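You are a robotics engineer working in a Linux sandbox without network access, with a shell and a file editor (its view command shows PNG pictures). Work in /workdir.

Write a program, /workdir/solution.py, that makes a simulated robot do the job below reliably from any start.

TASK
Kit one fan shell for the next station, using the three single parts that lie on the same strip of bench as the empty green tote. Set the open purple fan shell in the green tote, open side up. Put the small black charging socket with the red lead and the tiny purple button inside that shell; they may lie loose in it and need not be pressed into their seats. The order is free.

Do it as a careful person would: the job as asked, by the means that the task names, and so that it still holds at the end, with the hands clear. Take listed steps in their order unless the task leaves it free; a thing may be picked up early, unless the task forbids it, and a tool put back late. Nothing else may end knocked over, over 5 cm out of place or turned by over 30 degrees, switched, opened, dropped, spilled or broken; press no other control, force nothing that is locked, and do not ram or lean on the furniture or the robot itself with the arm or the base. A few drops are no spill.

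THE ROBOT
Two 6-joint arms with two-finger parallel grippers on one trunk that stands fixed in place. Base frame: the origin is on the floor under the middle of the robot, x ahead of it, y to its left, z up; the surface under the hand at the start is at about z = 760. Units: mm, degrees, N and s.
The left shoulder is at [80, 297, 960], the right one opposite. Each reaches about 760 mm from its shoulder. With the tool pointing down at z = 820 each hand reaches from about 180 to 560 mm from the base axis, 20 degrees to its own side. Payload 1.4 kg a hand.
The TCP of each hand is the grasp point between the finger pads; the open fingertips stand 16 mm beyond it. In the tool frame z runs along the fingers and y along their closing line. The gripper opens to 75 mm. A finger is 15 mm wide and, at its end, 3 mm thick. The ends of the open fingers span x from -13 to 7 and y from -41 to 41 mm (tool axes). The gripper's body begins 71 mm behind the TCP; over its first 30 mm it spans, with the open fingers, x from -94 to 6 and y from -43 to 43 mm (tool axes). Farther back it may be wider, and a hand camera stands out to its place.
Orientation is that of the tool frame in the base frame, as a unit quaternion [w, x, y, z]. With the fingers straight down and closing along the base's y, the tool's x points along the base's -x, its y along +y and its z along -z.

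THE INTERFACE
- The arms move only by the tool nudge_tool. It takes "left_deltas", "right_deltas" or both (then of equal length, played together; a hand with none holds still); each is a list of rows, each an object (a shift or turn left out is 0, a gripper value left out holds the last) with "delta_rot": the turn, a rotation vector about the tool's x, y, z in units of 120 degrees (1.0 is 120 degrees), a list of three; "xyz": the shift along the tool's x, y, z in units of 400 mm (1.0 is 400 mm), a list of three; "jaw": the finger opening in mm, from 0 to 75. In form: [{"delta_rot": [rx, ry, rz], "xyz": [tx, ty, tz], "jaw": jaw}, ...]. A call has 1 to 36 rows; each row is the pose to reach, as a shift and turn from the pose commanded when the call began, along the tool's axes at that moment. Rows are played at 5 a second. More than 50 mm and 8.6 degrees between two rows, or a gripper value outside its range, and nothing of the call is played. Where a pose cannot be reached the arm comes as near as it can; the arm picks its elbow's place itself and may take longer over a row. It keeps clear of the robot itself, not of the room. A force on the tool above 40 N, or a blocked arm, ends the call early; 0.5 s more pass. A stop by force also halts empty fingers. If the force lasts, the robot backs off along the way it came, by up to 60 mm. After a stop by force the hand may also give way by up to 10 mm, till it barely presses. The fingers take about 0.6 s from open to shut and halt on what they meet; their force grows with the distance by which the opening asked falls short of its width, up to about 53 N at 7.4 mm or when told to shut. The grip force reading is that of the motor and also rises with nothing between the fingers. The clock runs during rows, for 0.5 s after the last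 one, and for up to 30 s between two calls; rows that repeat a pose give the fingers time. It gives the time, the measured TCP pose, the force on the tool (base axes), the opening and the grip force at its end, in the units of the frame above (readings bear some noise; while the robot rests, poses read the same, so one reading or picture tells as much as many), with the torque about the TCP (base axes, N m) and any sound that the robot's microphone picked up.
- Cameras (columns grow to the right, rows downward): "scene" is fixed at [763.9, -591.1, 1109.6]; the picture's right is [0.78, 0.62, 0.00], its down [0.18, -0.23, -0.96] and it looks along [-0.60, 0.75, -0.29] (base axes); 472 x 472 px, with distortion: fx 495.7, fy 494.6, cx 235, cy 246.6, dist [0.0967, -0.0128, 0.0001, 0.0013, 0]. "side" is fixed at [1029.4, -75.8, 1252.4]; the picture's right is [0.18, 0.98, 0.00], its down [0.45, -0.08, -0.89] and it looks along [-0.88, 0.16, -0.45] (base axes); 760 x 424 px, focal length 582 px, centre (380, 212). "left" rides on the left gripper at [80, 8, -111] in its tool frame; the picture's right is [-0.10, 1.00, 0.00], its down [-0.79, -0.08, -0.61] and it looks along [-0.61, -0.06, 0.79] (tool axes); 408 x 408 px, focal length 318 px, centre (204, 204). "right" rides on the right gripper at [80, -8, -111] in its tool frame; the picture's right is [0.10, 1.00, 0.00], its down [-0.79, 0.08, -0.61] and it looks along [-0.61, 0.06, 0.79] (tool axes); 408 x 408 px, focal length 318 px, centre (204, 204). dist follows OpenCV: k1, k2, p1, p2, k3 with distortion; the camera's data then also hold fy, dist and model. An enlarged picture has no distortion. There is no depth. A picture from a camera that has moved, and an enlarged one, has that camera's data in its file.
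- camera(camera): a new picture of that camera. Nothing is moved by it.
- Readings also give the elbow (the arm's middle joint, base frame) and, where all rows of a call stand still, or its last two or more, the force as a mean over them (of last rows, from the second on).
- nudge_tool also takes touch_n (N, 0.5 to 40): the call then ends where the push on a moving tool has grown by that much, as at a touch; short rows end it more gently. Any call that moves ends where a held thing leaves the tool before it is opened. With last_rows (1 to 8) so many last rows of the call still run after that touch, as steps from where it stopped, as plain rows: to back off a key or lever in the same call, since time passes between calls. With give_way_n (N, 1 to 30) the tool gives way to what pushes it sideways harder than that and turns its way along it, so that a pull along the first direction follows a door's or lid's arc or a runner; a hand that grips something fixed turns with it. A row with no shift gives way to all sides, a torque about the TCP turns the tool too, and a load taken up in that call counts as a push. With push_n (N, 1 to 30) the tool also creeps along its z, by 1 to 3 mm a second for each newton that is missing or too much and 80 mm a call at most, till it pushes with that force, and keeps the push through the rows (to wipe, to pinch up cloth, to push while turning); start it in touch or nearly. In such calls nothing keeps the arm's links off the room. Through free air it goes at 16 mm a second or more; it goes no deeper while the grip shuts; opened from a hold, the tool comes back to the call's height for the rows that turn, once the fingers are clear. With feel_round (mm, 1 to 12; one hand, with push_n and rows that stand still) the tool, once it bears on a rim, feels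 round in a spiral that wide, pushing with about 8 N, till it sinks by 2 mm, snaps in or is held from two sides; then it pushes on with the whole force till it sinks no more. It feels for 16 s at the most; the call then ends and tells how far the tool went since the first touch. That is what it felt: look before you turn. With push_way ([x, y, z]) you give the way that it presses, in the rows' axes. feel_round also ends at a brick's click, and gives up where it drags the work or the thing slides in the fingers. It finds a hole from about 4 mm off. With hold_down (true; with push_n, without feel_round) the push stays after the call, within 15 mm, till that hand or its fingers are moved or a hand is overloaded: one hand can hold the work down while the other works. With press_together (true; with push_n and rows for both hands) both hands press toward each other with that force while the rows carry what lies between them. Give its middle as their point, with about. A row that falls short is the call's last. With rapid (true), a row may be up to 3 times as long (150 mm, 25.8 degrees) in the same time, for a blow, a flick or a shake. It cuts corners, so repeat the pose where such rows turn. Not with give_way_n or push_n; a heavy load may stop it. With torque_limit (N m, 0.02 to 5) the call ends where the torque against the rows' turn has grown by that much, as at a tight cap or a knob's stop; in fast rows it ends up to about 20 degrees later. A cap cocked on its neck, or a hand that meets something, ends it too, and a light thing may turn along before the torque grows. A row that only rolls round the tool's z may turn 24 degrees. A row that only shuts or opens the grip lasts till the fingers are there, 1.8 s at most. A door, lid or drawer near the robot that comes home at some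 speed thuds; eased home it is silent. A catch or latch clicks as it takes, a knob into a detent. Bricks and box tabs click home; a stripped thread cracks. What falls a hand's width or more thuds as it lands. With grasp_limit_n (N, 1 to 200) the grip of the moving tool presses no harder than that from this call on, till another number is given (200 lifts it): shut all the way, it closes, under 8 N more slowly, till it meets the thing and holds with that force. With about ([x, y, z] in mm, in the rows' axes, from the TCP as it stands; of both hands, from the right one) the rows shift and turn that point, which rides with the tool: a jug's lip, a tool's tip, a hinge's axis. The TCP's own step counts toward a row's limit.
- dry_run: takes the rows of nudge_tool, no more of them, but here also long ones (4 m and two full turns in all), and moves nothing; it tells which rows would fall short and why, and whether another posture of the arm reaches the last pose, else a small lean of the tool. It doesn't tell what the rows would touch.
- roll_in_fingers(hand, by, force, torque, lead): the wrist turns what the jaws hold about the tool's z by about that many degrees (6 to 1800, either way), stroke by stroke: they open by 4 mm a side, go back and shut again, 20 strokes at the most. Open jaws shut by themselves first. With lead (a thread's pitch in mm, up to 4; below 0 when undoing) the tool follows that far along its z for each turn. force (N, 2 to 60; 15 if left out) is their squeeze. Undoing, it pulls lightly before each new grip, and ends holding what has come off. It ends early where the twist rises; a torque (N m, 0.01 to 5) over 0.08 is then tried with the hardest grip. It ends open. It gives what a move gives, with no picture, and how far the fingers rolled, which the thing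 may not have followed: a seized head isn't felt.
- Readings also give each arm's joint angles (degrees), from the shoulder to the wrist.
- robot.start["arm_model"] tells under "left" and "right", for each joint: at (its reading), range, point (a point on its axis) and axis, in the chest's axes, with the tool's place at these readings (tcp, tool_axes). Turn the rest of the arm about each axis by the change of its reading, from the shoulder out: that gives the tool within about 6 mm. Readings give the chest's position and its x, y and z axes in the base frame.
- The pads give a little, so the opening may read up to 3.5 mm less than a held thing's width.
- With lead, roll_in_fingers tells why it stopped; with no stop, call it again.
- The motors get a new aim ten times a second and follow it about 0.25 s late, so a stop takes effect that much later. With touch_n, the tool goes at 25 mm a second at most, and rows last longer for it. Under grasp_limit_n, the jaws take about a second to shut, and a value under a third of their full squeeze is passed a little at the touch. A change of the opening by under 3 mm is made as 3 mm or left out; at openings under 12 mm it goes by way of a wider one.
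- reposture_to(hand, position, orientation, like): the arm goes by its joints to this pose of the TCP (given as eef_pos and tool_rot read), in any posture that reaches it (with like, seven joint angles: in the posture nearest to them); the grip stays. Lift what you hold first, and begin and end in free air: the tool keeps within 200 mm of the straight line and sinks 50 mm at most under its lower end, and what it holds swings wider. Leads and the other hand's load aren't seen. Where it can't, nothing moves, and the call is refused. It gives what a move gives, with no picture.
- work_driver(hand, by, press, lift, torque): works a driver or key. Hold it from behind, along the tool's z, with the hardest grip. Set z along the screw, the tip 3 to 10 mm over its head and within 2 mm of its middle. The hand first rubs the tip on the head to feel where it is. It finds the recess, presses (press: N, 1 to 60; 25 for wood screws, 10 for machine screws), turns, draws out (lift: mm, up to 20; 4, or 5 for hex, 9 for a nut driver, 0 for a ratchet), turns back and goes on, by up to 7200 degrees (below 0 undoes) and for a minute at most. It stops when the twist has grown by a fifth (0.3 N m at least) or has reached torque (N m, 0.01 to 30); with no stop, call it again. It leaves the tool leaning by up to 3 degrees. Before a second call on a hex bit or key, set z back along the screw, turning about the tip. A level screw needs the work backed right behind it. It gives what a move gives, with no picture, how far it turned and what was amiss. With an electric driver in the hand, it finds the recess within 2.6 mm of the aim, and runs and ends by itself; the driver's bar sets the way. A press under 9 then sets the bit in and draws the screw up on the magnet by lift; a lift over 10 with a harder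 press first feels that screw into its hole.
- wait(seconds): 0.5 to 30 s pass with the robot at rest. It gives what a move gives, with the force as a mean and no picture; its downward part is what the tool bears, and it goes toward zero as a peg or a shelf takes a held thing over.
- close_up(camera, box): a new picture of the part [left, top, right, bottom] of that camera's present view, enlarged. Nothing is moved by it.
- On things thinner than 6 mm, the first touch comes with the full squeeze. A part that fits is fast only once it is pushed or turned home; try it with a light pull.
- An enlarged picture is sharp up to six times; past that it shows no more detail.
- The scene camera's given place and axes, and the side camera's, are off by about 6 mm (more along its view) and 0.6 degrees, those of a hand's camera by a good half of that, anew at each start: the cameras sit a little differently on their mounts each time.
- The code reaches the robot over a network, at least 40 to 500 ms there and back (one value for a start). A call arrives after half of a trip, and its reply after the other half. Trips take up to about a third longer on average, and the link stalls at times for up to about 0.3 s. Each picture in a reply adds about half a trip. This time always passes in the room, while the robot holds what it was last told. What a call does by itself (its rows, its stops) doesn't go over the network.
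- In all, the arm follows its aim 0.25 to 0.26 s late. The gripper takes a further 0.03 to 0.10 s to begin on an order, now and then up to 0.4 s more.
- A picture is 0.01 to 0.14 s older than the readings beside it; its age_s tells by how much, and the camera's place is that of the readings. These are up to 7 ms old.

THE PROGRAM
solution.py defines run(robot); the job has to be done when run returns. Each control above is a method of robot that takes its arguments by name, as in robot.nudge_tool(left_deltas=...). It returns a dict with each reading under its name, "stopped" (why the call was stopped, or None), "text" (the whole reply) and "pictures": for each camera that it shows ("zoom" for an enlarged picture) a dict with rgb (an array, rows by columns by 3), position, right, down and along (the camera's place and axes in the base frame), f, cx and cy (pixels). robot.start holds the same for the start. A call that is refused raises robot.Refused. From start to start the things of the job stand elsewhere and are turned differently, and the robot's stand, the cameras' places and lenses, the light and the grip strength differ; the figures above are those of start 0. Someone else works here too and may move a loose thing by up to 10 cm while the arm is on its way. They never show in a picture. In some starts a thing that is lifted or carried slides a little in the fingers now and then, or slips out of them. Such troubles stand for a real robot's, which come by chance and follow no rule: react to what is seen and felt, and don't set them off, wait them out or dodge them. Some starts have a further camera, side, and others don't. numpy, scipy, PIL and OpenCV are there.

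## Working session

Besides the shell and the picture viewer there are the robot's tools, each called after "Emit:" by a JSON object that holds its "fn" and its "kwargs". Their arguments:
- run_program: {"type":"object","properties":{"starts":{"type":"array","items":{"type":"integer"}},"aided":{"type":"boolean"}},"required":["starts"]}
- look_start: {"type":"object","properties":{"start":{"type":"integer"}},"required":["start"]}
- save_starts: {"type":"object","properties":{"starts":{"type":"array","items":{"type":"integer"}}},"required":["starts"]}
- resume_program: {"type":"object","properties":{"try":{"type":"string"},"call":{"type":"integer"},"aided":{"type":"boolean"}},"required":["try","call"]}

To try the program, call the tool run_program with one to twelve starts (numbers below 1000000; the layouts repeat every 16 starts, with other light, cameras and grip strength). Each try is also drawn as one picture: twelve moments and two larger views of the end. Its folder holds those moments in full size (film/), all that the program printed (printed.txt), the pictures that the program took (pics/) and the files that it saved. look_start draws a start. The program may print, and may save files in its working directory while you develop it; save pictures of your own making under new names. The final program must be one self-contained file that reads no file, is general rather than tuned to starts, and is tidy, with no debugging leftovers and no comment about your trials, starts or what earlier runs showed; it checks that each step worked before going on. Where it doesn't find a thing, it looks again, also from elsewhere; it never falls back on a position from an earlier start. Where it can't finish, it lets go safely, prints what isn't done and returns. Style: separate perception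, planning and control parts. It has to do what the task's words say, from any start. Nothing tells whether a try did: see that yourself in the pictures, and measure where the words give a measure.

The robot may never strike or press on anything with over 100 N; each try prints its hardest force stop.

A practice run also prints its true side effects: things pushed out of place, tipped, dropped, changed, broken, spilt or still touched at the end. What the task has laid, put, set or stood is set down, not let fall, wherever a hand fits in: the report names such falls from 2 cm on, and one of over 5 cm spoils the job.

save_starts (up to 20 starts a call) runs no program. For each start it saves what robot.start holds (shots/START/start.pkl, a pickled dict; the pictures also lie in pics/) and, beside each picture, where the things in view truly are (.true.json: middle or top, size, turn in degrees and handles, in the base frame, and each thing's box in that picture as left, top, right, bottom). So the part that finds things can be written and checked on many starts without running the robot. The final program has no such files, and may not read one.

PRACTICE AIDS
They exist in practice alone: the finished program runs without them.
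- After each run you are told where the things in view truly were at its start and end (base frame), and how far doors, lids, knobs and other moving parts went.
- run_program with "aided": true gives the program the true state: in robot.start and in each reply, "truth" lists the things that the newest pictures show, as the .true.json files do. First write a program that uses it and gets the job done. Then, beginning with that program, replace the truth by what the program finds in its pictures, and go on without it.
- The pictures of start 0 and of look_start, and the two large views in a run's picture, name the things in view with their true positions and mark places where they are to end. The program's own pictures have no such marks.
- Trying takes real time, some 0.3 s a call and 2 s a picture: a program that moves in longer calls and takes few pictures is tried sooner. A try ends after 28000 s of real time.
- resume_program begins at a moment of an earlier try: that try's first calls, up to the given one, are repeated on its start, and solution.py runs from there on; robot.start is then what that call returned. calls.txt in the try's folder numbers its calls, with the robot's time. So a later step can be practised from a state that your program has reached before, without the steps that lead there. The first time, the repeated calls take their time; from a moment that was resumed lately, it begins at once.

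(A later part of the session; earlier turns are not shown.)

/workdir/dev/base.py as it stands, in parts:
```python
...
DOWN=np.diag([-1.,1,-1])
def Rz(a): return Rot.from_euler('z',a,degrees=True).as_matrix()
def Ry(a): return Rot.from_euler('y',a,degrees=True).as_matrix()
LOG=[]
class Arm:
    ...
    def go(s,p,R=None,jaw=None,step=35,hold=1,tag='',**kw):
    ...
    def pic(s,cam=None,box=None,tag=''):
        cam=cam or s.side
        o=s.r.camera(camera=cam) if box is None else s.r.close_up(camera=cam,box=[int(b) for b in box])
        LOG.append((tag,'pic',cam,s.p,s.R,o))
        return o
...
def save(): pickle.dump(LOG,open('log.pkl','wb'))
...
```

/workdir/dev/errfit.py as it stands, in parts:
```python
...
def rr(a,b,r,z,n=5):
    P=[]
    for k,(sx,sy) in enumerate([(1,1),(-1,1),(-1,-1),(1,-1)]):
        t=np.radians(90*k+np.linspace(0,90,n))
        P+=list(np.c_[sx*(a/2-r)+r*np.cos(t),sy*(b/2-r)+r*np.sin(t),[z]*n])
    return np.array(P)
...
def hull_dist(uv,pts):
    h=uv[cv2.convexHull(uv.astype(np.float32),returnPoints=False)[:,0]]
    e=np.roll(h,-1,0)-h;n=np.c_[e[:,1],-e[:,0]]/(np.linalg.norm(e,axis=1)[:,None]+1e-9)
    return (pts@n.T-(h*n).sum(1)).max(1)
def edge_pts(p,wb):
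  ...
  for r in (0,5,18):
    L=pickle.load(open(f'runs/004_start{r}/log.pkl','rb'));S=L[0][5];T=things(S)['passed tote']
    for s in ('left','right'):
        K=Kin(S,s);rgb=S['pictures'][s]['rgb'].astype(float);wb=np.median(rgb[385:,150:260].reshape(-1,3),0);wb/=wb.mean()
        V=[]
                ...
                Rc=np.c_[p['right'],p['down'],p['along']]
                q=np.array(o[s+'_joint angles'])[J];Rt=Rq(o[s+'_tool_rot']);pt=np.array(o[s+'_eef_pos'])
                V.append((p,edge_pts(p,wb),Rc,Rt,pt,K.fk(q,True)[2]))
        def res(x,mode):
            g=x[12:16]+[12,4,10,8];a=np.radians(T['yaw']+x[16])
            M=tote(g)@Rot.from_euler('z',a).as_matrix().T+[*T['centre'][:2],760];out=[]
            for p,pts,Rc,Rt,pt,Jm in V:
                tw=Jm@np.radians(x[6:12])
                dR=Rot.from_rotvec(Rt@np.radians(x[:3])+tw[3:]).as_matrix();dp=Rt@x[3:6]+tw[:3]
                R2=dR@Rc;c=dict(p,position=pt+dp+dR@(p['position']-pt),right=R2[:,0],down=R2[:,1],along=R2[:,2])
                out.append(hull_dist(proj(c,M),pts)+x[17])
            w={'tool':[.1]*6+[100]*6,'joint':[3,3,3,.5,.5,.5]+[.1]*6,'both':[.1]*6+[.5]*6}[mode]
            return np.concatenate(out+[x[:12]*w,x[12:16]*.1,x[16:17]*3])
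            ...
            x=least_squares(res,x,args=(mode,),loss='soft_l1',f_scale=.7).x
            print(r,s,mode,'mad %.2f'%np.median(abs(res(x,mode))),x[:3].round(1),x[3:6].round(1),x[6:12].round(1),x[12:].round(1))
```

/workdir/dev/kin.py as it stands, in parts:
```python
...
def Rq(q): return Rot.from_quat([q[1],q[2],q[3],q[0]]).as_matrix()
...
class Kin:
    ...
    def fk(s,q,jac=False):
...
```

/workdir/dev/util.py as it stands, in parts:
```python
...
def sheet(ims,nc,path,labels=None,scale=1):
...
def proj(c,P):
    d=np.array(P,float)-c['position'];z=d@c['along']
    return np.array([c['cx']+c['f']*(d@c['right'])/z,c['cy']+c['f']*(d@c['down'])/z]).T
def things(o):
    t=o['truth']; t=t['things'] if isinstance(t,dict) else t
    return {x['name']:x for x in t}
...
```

View /workdir/view/a.png

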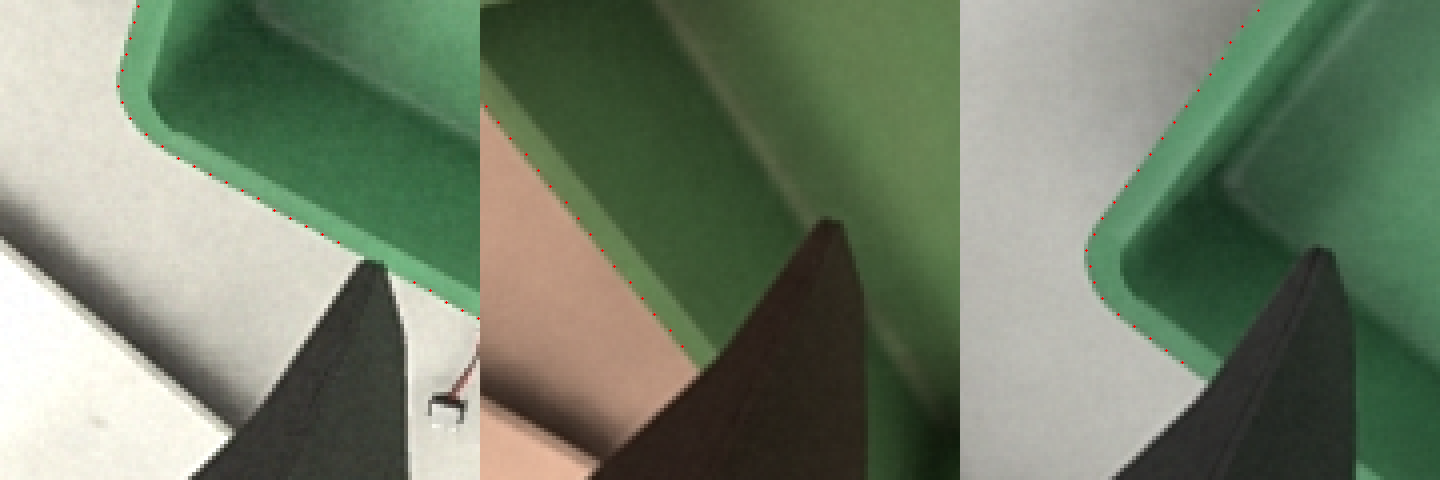

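```bash
cd /workdir; cat > dev/errfit2.py <<'E'
from errfit import *
def tote(g):
    return np.vstack([rr(220+g[1],190+g[1],g[0],60),rr(220+g[1],190+g[1],g[0],56),rr(220-g[2],190-g[2],g[3],0)])
for r in (0,5,18):
    L=pickle.load(open(f'runs/004_start{r}/log.pkl','rb'));S=L[0][5];T=things(S)['passed tote']
    for s in ('left','right'):
        K=Kin(S,s);rgb=S['pictures'][s]['rgb'].astype(float);wb=np.median(rgb[385:,150:260].reshape(-1,3),0);wb/=wb.mean()
        V=[]
        for i,l in enumerate(L):
            if l[1]=='pic' and l[0]=='tote' and l[2]==s:
                o=L[i-1][5];p=l[5]['pictures'][s]
                Rc=np.c_[p['right'],p['down'],p['along']]
                q=np.array(o[s+'_joint angles'])[J];Rt=Rq(o[s+'_tool_rot']);pt=np.array(o[s+'_eef_pos'])
                V.append((p,edge_pts(p,wb),Rc,Rt,pt,K.fk(q,True)[2],q))
        def one(x,v,dq=0):
            p,pts,Rc,Rt,pt,Jm,q=v
            g=x[12:16]+[14,6,0,10];a=np.radians(T['yaw']+x[16])
            M=tote(g)@Rot.from_euler('z',a).as_matrix().T+[*T['centre'][:2],760]
            tw=Jm@np.radians(x[6:12]+dq)
            dR=Rot.from_rotvec(Rt@np.radians(x[:3])+tw[3:]).as_matrix();dp=Rt@x[3:6]+tw[:3]+x[17:20]
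            R2=dR@Rc;c=dict(p,position=pt+dp+dR@(p['position']-pt),right=R2[:,0],down=R2[:,1],along=R2[:,2])
            return hull_dist(proj(c,M),pts)
        def res(x,mode):
            out=[one(x,v) for v in V]
            w={'tool':[.1]*6+[1e4]*6,'joint':[3,3,3,.5,.5,.5]+[.5]*6,'both':[3,3,3,.5,.5,.5]+[.5]*6}[mode]
            r=np.concatenate(out);r=r/np.sqrt(1+abs(r))
            return np.concatenate([r*.3,x[:12]*w,x[12:16]*.1,x[16:17]*3,x[17:]*(.1 if mode!='joint' else 100)])
        for mode in ('tool','joint','both'):
            x=least_squares(res,np.zeros(20),args=(mode,)).x
            print(r,s,mode,'mad %.2f'%np.median(abs(np.concatenate([one(x,v) for v in V]))),x[:3].round(1),x[3:6].round(1),x[6:12].round(1),x[12:].round(1))
        if (r,s) in((18,'left'),(5,'left')):
          for v in V:
            def f(d):
                r=one(x,v,d);return np.r_[r/np.sqrt(1+abs(r)),d*1.5]
            d=least_squares(f,np.zeros(6)).x
            print('   ',v[6].round(),d.round(1),len(v[1]),np.median(abs(one(x,v,d))).round(2))
E
PYTHONPATH=dev python3 dev/errfit2.py
```

```text
Traceback (most recent call last):
  File "/workdir/dev/errfit2.py", line 1, in <module>
    from errfit import *
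  File "/workdir/dev/errfit.py", line 2, in <module>
    from util import *; from kin import *
    ^^^^^^^^^^^^^^^^^^
  File "/workdir/dev/util.py", line 1, in <module>
    import pickle,sys,numpy as np,cv2,glob
ModuleNotFoundError: No module named 'cv2'
```

```bash
cd /workdir; python3 dev/errfit2.py
```

```text
0 left tool mad 1.42 [ 0.6 -0.8 -2.3] [ 1.8 -0.1 -0.6] [ 0. -0. -0. -0. -0.  0.] [-1.5  0.3 11.1 -3.9  0.5 -4.6 -4.2 -4.5]
0 left joint mad 0.72 [-0.1 -0.2  0. ] [ 0.6 -1.5  1.8] [-0.8 -0.   0.4 -0.4 -1.9  1.3] [ 1.4  0.9 12.9 -2.   0.3 -0.   0.  -0. ]
0 left both mad 0.67 [-0.1 -0.2 -0. ] [ 0.6 -1.5  1.2] [ 0.   0.1  0.  -0.3 -1.9  1.8] [ 1.7  1.3 12.2 -1.   0.   3.   5.6 -0.9]
0 right tool mad 1.21 [ 0.9 -0.6  1.5] [-7.6  4.   1. ] [-0. -0. -0. -0.  0.  0.] [-0.  -3.6 17.9  0.8  0.4  9.5 -3.2 -5.2]
0 right joint mad 0.59 [-0.1 -0.5  0.1] [-4.4 -0.4  0.8] [ 0.6 -0.4  0.7 -1.2  2.2  2. ] [ 0.7  1.5  7.5  4.2  0.6 -0.  -0.   0. ]
0 right both mad 0.53 [-0.1 -0.4  0. ] [-4.1 -0.3  0.5] [-0.9  0.1  0.2 -1.2  2.4  1.1] [  1.    2.8   6.7   2.6   0.1 -10.2   6.5   1.6]
5 left tool mad 1.25 [0.5 1.7 0.1] [ 6.   6.  -9.6] [-0.  0.  0.  0. -0. -0.] [  4.4  24.1   0.5  -8.5  -0.  -11.8  24.   11. ]
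5 left joint mad 0.75 [-0.2 -0.1 -0. ] [ 2.4  2.2 -4.1] [-1.4  0.8 -2.1  4.3 -0.8 -0.6] [ 1.2  6.  16.5 -7.3  0.4  0.  -0.   0. ]
5 left both mad 0.68 [-0.2 -0.3 -0. ] [ 2.6  2.4 -3.8] [-0.4  1.3 -1.7  4.  -0.7 -0.1] [ 1.5  5.3 17.6 -7.2  0.1  7.5  5.2  6. ]
    [ 44.  46.  57.  61.  84. -54.] [-0.8 -0.1 -0.1  0.4 -0.7 -0.6] 98 0.26
    [ 37.  47.  47.  72.  82. -58.] [ 0.2 -0.  -0.2  0.2  0.3  0.6] 153 0.67
    [ 42.  39.  46.  81.  87. -31.] [-0.1 -0.   0.   0.  -0.1 -0.1] 89 0.17
    [ 46.  56.  31.  82.  95. -26.] [-0.2  0.2 -0.1 -0.2 -0.2 -0.4] 139 0.27
    [46. 32. 61. 72. 97. -8.] [ 0.1 -0.3  0.2  0.2  0.  -0. ] 79 0.31
    [48. 60. 29. 80. 98. -2.] [ 0.1 -0.1  0.1 -0.   0.4  0.1] 100 0.23
    [49. 47. 40. 81. 99. -0.] [ 0.1 -0.1  0.   0.   0.  -0. ] 97 0.25
    [42. 49. 41. 76. 93. -0.] [ 0.  -0.1 -0.  -0.1 -0.  -0.2] 110 0.29
    [39. 56. 35. 77. 83.  0.] [ 0.2 -0.  -0.  -0.1  0.3 -0.1] 121 0.32
    [42. 36. 53. 77. 85. 23.] [ 0.1 -0.4  0.1  0.1  0.2 -0. ] 85 0.27
    [45. 59. 27. 79. 92. 27.] [-0.  -0.1  0.3  0.1  0.3 -0. ] 145 0.37
    [44. 60. 31. 79. 98. 37.] [ 0.5 -0.2  0.1  0.1  0.4  0.2] 87 0.38
    [44. 58. 30. 80. 96. 48.] [ 0.1 -0.1  0.2  0.   0.  -0.1] 127 0.34
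    [38. 56. 43. 76. 88. 85.] [-0.1  0.1 -0.  -0.1  0.  -0.2] 86 0.25
5 right tool mad 0.67 [ 0.7  0.3 -4.6] [1.3 1.9 1.5] [-0.  0.  0.  0.  0. -0.] [ 0.9  1.9 10.8  1.8  0.4 -2.1 -1.9  1.5]
5 right joint mad 0.61 [ 0.3  0.1 -0.2] [1.4 4.3 0.1] [ 0.  -0.1  0.2  0.2  0.2 -4.3] [ 0.9  1.6 10.3  2.5  0.2  0.   0.   0. ]
5 right both mad 0.53 [ 0.1 -0.2 -0.2] [ 1.7  3.9 -0.9] [-0.  -0.5  0.8  0.7  0.1 -4.1] [ 1.1  0.4 10.7  5.2  0.   6.3  3.4 -1.5]
18 left tool mad 3.80 [-0.3  1.  -1.4] [  3.6  -3.7 -23.2] [-0.  0.  0.  0. -0.  0.] [ -5.7  16.9 -10.8   2.7  -0.  -12.1  33.  -19.4]
18 left joint mad 1.65 [0.4 0.1 0. ] [-0.7 -0.6 -0.6] [-2.8  2.3 -2.4  5.4 -0.9 -0.2] [ 4.9  6.3 11.7 -8.2  0.4  0.  -0.  -0. ]
18 left both mad 0.59 [ 0.  -0.1 -0. ] [-2.  -1.7 -0.6] [-0.3 -0.4  0.8  5.8 -0.4  2. ] [ 2.3  0.8 14.7 -6.8  0.1 25.  -0.1 -8.2]
    [  30.   27.   73.   79.   79. -100.] [ 0.3 -0.4  0.6 -0.6  0.2  0.5] 116 0.53
    [ 40.  39.  68.  74.  88. -89.] [ 0.3 -0.1  0.2 -0.2  0.5  0.4] 124 0.27
    [ 35.  40.  59.  81.  80. -76.] [ 0.4 -0.1  0.2 -0.4  0.5  0.4] 118 0.29
    [ 33.  36.  65.  76.  81. -71.] [ 0.2 -0.   0.   0.1  0.1  0.1] 147 0.4
    [ 31.  16.  82.  70.  83. -54.] [ 0.  -0.  -0.1  0.2 -0.  -0.1] 133 0.31
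    [ 37.  22.  87.  61.  87. -46.] [ 0.   0.2 -0.7  0.6  0.3  0. ] 166 0.33
    [ 36.  16.  86.  65.  86. -27.] [ 0.2  0.  -0.2  0.4  0.2  0.1] 150 0.35
    [ 43.  18.  83.  65.  91. -16.] [ 0.1  0.3 -0.6  0.5  0.3  0.3] 153 0.4
    [40. 41. 56. 81. 83. 20.] [ 0.1  0.1 -0.1  0.   0.2 -0.1] 133 0.2
    [ 48.  24.  72.  79. 100.  52.] [ 0.4  0.  -0.2  0.3  0.2  0.5] 108 0.25
    [35. 37. 64. 79. 88. 69.] [ 0.1  0.  -0.1 -0.1  0.1  0. ] 106 0.26
    [35. 23. 75. 74. 87. 72.] [ 0.1 -0.1 -0.1  0.1  0.1  0.1] 138 0.25
    [46. 25. 78. 68. 93. 98.] [ 0.2  0.  -0.1  0.2  0.3  0.2] 119 0.22
    [ 45.  36.  74.  70. 100.  98.] [ 0.1  0.1 -0.2  0.   0.1  0.1] 101 0.25
18 right tool mad 1.35 [-0.3 -2.3  0. ] [3.  2.7 1.1] [-0. -0. -0. -0.  0. -0.] [-2.  -4.2  7.7  0.4  0.2  5.7  8.5 -0.3]
18 right joint mad 0.94 [-0.3 -1.  -0. ] [ 0.8  2.  -1.3] [ 0.7 -0.1  0.3 -1.7  0.6  0.6] [ 0.2 -1.   6.9  2.   0.4 -0.  -0.   0. ]
18 right both mad 0.52 [-0.1 -0.5 -0.1] [ 0.4  2.4 -0.2] [-0.2  0.2 -0.2 -2.8  1.  -0.1] [  1.7   2.4   5.6   4.8   0.1 -14.1   0.2   3.9]
```

```bash
cd /workdir; python3 - <<'E'
import sys; sys.path.insert(0,'dev')
from util import *
ims=[];lab=[]
for r in (5,18):
    L=pickle.load(open(f'runs/004_start{r}/log.pkl','rb'))
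    P=[(l[0],l[5]['pictures'][l[2]]) for l in L if l[1]=='pic' and l[0]!='tote']
    for n,p in P: ims.append(p['rgb'][:260]);lab.append(n)
sheet(ims,5,'view/a.png',scale=.8)
E
```

```text
(no output)
```

View /workdir/view/a.png

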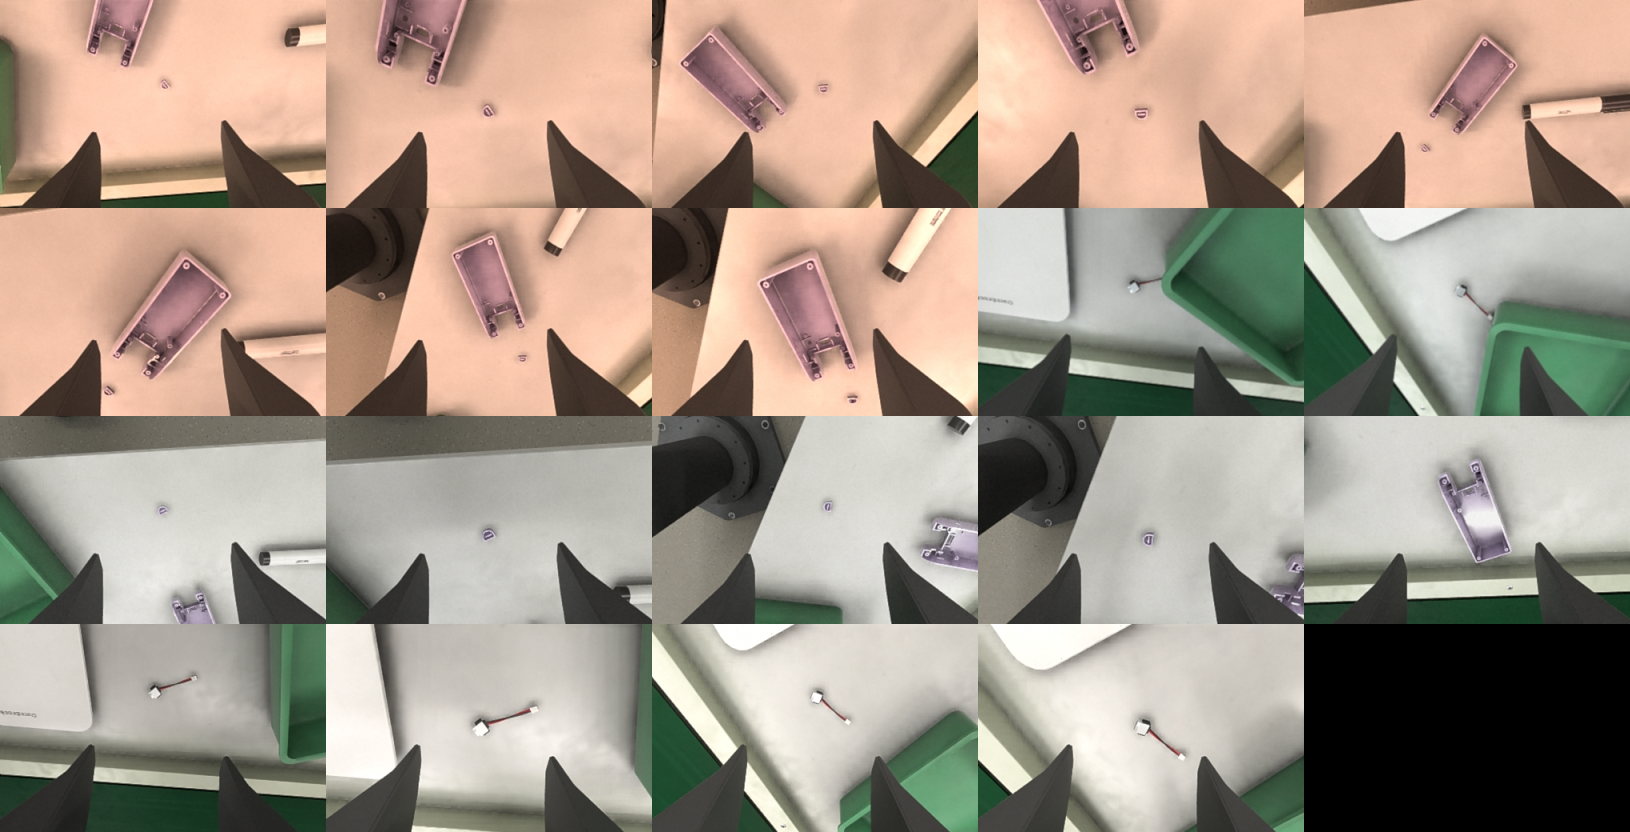

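```bash
cd /workdir; cat dev/base.py dev/kin.py > solution.py; cat >> solution.py <<'E'
import sys
def run(robot):
  so=sys.stdout; sys.stdout=open('out.txt','w')
  try:
    LOG.append(('start','start',None,None,None,robot.start))
    T=things(robot.start)
    L=Arm(robot,'left');R=Arm(robot,'right');P=robot.start['pictures']
    def zoom(a,cam,pt,h,tag,c=None):
        u=proj(c or P[cam],pt);return a.pic(cam,[u[0]-h,u[1]-h,u[0]+h,u[1]+h],tag=tag)
    for cam in('scene','side'):
        zoom(L,cam,T['fan shell']['centre'],50,'geo');zoom(L,cam,T['socket lead']['centre'],30,'geo')
    zoom(L,'scene',T['passed tote']['centre'],85,'geo')
    p=np.array([400,-300,1000.]);d=P['scene']['position']-p;az=np.degrees(np.arctan2(d[1],d[0]))
    for yaw,j in((az,20),(az+90,20)):
        Rr=Rot.from_rotvec(Rz(az)@[0,-7,0],degrees=True).as_matrix()@Rz(yaw)@DOWN
        R.go(p,Rr,jaw=j,hold=3);zoom(R,'scene',p+[0,0,45]-Rr[:,0]*10,105,'fing')
    R.go([441,-196,900],DOWN)
    for a,n,h,dz in((R,'socket lead',65,110),(L,'small button',36,110),(L,'fan shell',95,160)):
        c=np.array(T[n]['centre']);Rr=Ry(5)@Rz(90 if n!='small button' else -90)@Ry(18)@DOWN
        a.go(c+[0,0,dz+130]-Rr@[80,0,-111],Rr,hold=3,jaw=30);o=a.pic();T.update(things(o));c=np.array(T[n]['centre'])
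        a.go(c+[0,0,dz+130]-Rr@[80,0,-111],Rr,hold=3);o=a.pic()
        zoom(a,a.side,c,h,'top',o['pictures'][a.side])
    L.go([400,170,900],DOWN);L.go([400,200,810],DOWN)
    for z in (790,785,780,776,772,768,764,760,756,760,764,768,772,776,780,790,800):
        L.go([400,200,z],tag='touch')
  finally: save(); sys.stdout.close(); sys.stdout=so
E
```

```text
(no output)
```

Emit:
{"fn": "run_program", "kwargs": {"starts": [0], "aided": true}}

```text
start 0: the program ran to its end; ended at 52 s after 44 calls; force stops 2, the hardest at 46 N; side effects: none; picture: runs/005_start0/film.png
truly, at the start (base frame, mm): fan shell middle [469.0, 280.0, 774.0], turned 49.0 degrees; passed tote middle [347.0, -3.0, 790.0], turned -68.0 degrees; charging socket middle [441.0, -196.0, 764.0], turned 130.0 degrees; small button middle [334.0, 260.0, 762.0], turned 175.0 degrees; marker pen middle [365.0, 450.0, 769.0], turned 90.0 degrees; socket lead middle [426.0, -167.0, 763.0], turned to -0.0 degrees (shut 0.0, open 105.0); kitchen scale middle [385.0, -350.0, 769.0], turned -90.0 degrees; kitchen scale tare button middle [299.0, -405.0, 779.0], slid to -0.0 (shut 0.0, open 2.0)
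truly, at the end (base frame, mm): fan shell middle [469.0, 280.0, 774.0], turned 49.0 degrees; passed tote middle [396.0, 72.0, 790.0], turned -66.0 degrees; charging socket middle [441.0, -196.0, 764.0], turned 130.0 degrees; small button middle [334.0, 260.0, 762.0], turned 175.0 degrees; socket lead middle [426.0, -167.0, 763.0], turned to -0.0 degrees (shut 0.0, open 105.0); marker pen middle [365.0, 450.0, 769.0], turned 90.0 degrees; kitchen scale middle [385.0, -350.0, 769.0], turned -90.0 degrees; kitchen scale tare button middle [299.0, -405.0, 779.0], slid to -0.0 (shut 0.0, open 2.0); counting dish middle [320.0, -522.0, 775.0], turned 93.0 degrees
truly, parts that move: socket lead turns from 0 (shut) to 105 (open) degrees: -0 at the start, -0 to -0 on the way, -0 at the end; kitchen scale tare button slides from 0 (shut) to 2 (open) mm: -0 at the start, -0 to -0 on the way, -0 at the end
```

```bash
cd /workdir; grep touch runs/005_start0/out.txt | sed -E 's/ w .*//; s/ t [0-9.]+//'; python3 - <<'E'
import sys; sys.path.insert(0,'dev')
from util import *; from kin import *
L=pickle.load(open('runs/005_start0/log.pkl','rb'))
def rectify(p,o,ex,ey,x0,x1,y0,y1,s,grid=10):
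    X,Y=np.meshgrid(np.arange(x0,x1,1/s),np.arange(y0,y1,1/s))
    uv=proj(p,o+X.reshape(-1,1)*ex+Y.reshape(-1,1)*ey).reshape(*X.shape,2).astype(np.float32)-.5
    im=cv2.remap(p['rgb'],uv[...,0],uv[...,1],cv2.INTER_LINEAR)
    for x in range(x0,x1,grid):
        for y in range(y0,y1,grid): cv2.circle(im,(int((x-x0)*s),int((y-y0)*s)),3 if x==y==0 else 1,(255,0,0),-1)
    return im
ims=[];k=0
for i,l in enumerate(L):
    if l[0]=='fing':
        o=L[i-1][5];R=Rq(o['right_tool_rot']);t=np.array(o['right_eef_pos']);p=l[5]['pictures']['zoom']
        p=dict(p,rgb=(255*(p['rgb']/255)**.6).astype(np.uint8))
        ims.append(rectify(p,t,R[:,1],R[:,2],-80,80,-130,40,4) if k==0 else rectify(p,t,R[:,0],R[:,2],-110,110,-130,40,4));k+=1
    if l[1]=='pic' and l[2] in l[5]['pictures'] and l[2] in('left','right'):
        o=L[i-1][5];s=l[2];print(s,(Rq(o[s+'_tool_rot']).T@(l[5]['pictures'][s]['position']-o[s+'_eef_pos'])).round(1))
cv2.imwrite('view/a.png',np.hstack(ims)[:,:,::-1])
ims=[l[5]['pictures']['zoom']['rgb'] for l in L if l[0]=='geo']
ims=[cv2.resize(i,(440,440)) for i in ims]
for l,n,z,h,g in zip([l for l in L if l[0]=='top'],('charging socket','small button','fan shell'),(765,765,787),(44,20,70),(5,5,10)):
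    t=things(l[5])[n];a=np.radians(t['yaw']);ex=np.array([np.cos(a),np.sin(a),0]);ey=np.array([np.sin(a),-np.cos(a),0])
    ims.append(rectify(l[5]['pictures']['zoom'],np.r_[t['centre'][:2],z]+ex*25*(n[0]=='c'),ex,ey,-h,h,-h,h,220/h,g))
sheet(ims,4,'view/b.png')
E
```

```text
touch left cmd [400. 200. 790.] err [-135.4  140.9  -15.3] rot [  -8.2    0.8 -106.2] F [-4.6, -0.6, 28.2]
touch left cmd [400. 200. 785.] err [-135.5  140.8  -10.6] rot [  -8.     1.2 -106.2] F [-6.2, -1.4, 33.2]
touch left cmd [400. 200. 780.] err [-140.   141.6   -1.7] rot [  -8.8    2.5 -106. ] F [-0.8, -0.2, 6.3]
touch left cmd [400. 200. 776.] err [-139.8  141.5    2. ] rot [  -8.8    2.5 -106. ] F [-3.3, -0.5, 12.2]
touch left cmd [400. 200. 772.] err [-139.8  141.7    5.8] rot [  -8.8    2.5 -106. ] F [-2.7, -0.5, 16.8]
touch left cmd [400. 200. 768.] err [-139.5  141.7    9.4] rot [  -8.6    2.7 -106. ] F [-5.3, -0.6, 24.1]
touch left cmd [400. 200. 764.] err [-140.9  141.8   11.7] rot [  -8.9    3.1 -105.8] F [-5.4, -1.6, 27.1]
touch left cmd [400. 200. 760.] err [-141.4  141.9   15.4] rot [  -8.9    3.3 -105.8] F [-5.5, -2.7, 33.3]
touch left cmd [400. 200. 756.] err [-145.8  142.1   23. ] rot [  -9.8    4.4 -105.7] F [-0.9, -1.3, 4.8]
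touch left cmd [400. 200. 760.] err [-146.   142.1   19.1] rot [ -10.     4.4 -105.7] F [0.5, -0.7, 0.2]
touch left cmd [400. 200. 764.] err [-144.4  141.7   16.8] rot [  -9.7    4.1 -105.7] F [0.4, 0.5, -3.1]
touch left cmd [400. 200. 768.] err [-142.   142.    16.2] rot [  -9.2    3.9 -105.8] F [0.8, -0.5, -1.9]
touch left cmd [400. 200. 772.] err [-141.3  142.1   15.6] rot [  -9.2    3.8 -105.7] F [-0.1, -0.6, -2.5]
touch left cmd [400. 200. 776.] err [-140.5  142.3   16. ] rot [  -9.2    3.8 -105.7] F [0.1, 0.2, -1.9]
touch left cmd [400. 200. 780.] err [-139.9  143.1   15.9] rot [  -9.3    3.9 -105.8] F [-0.1, -0.1, -2.5]
touch left cmd [400. 200. 790.] err [-139.2  142.9   16.5] rot [  -9.2    3.9 -105.8] F [0.5, 0.0, -1.1]
touch left cmd [400. 200. 800.] err [-138.4  143.3   15.5] rot [  -9.3    3.9 -105.8] F [0.8, -1.3, -2.4]
right [  79.7   -7.9 -111.5]
right [  79.8   -7.9 -111.4]
left [  80.5    7.9 -110. ]
left [  80.4    8.  -110. ]
left [  80.1    8.1 -110.3]
left [  80.2    8.1 -110.2]
```

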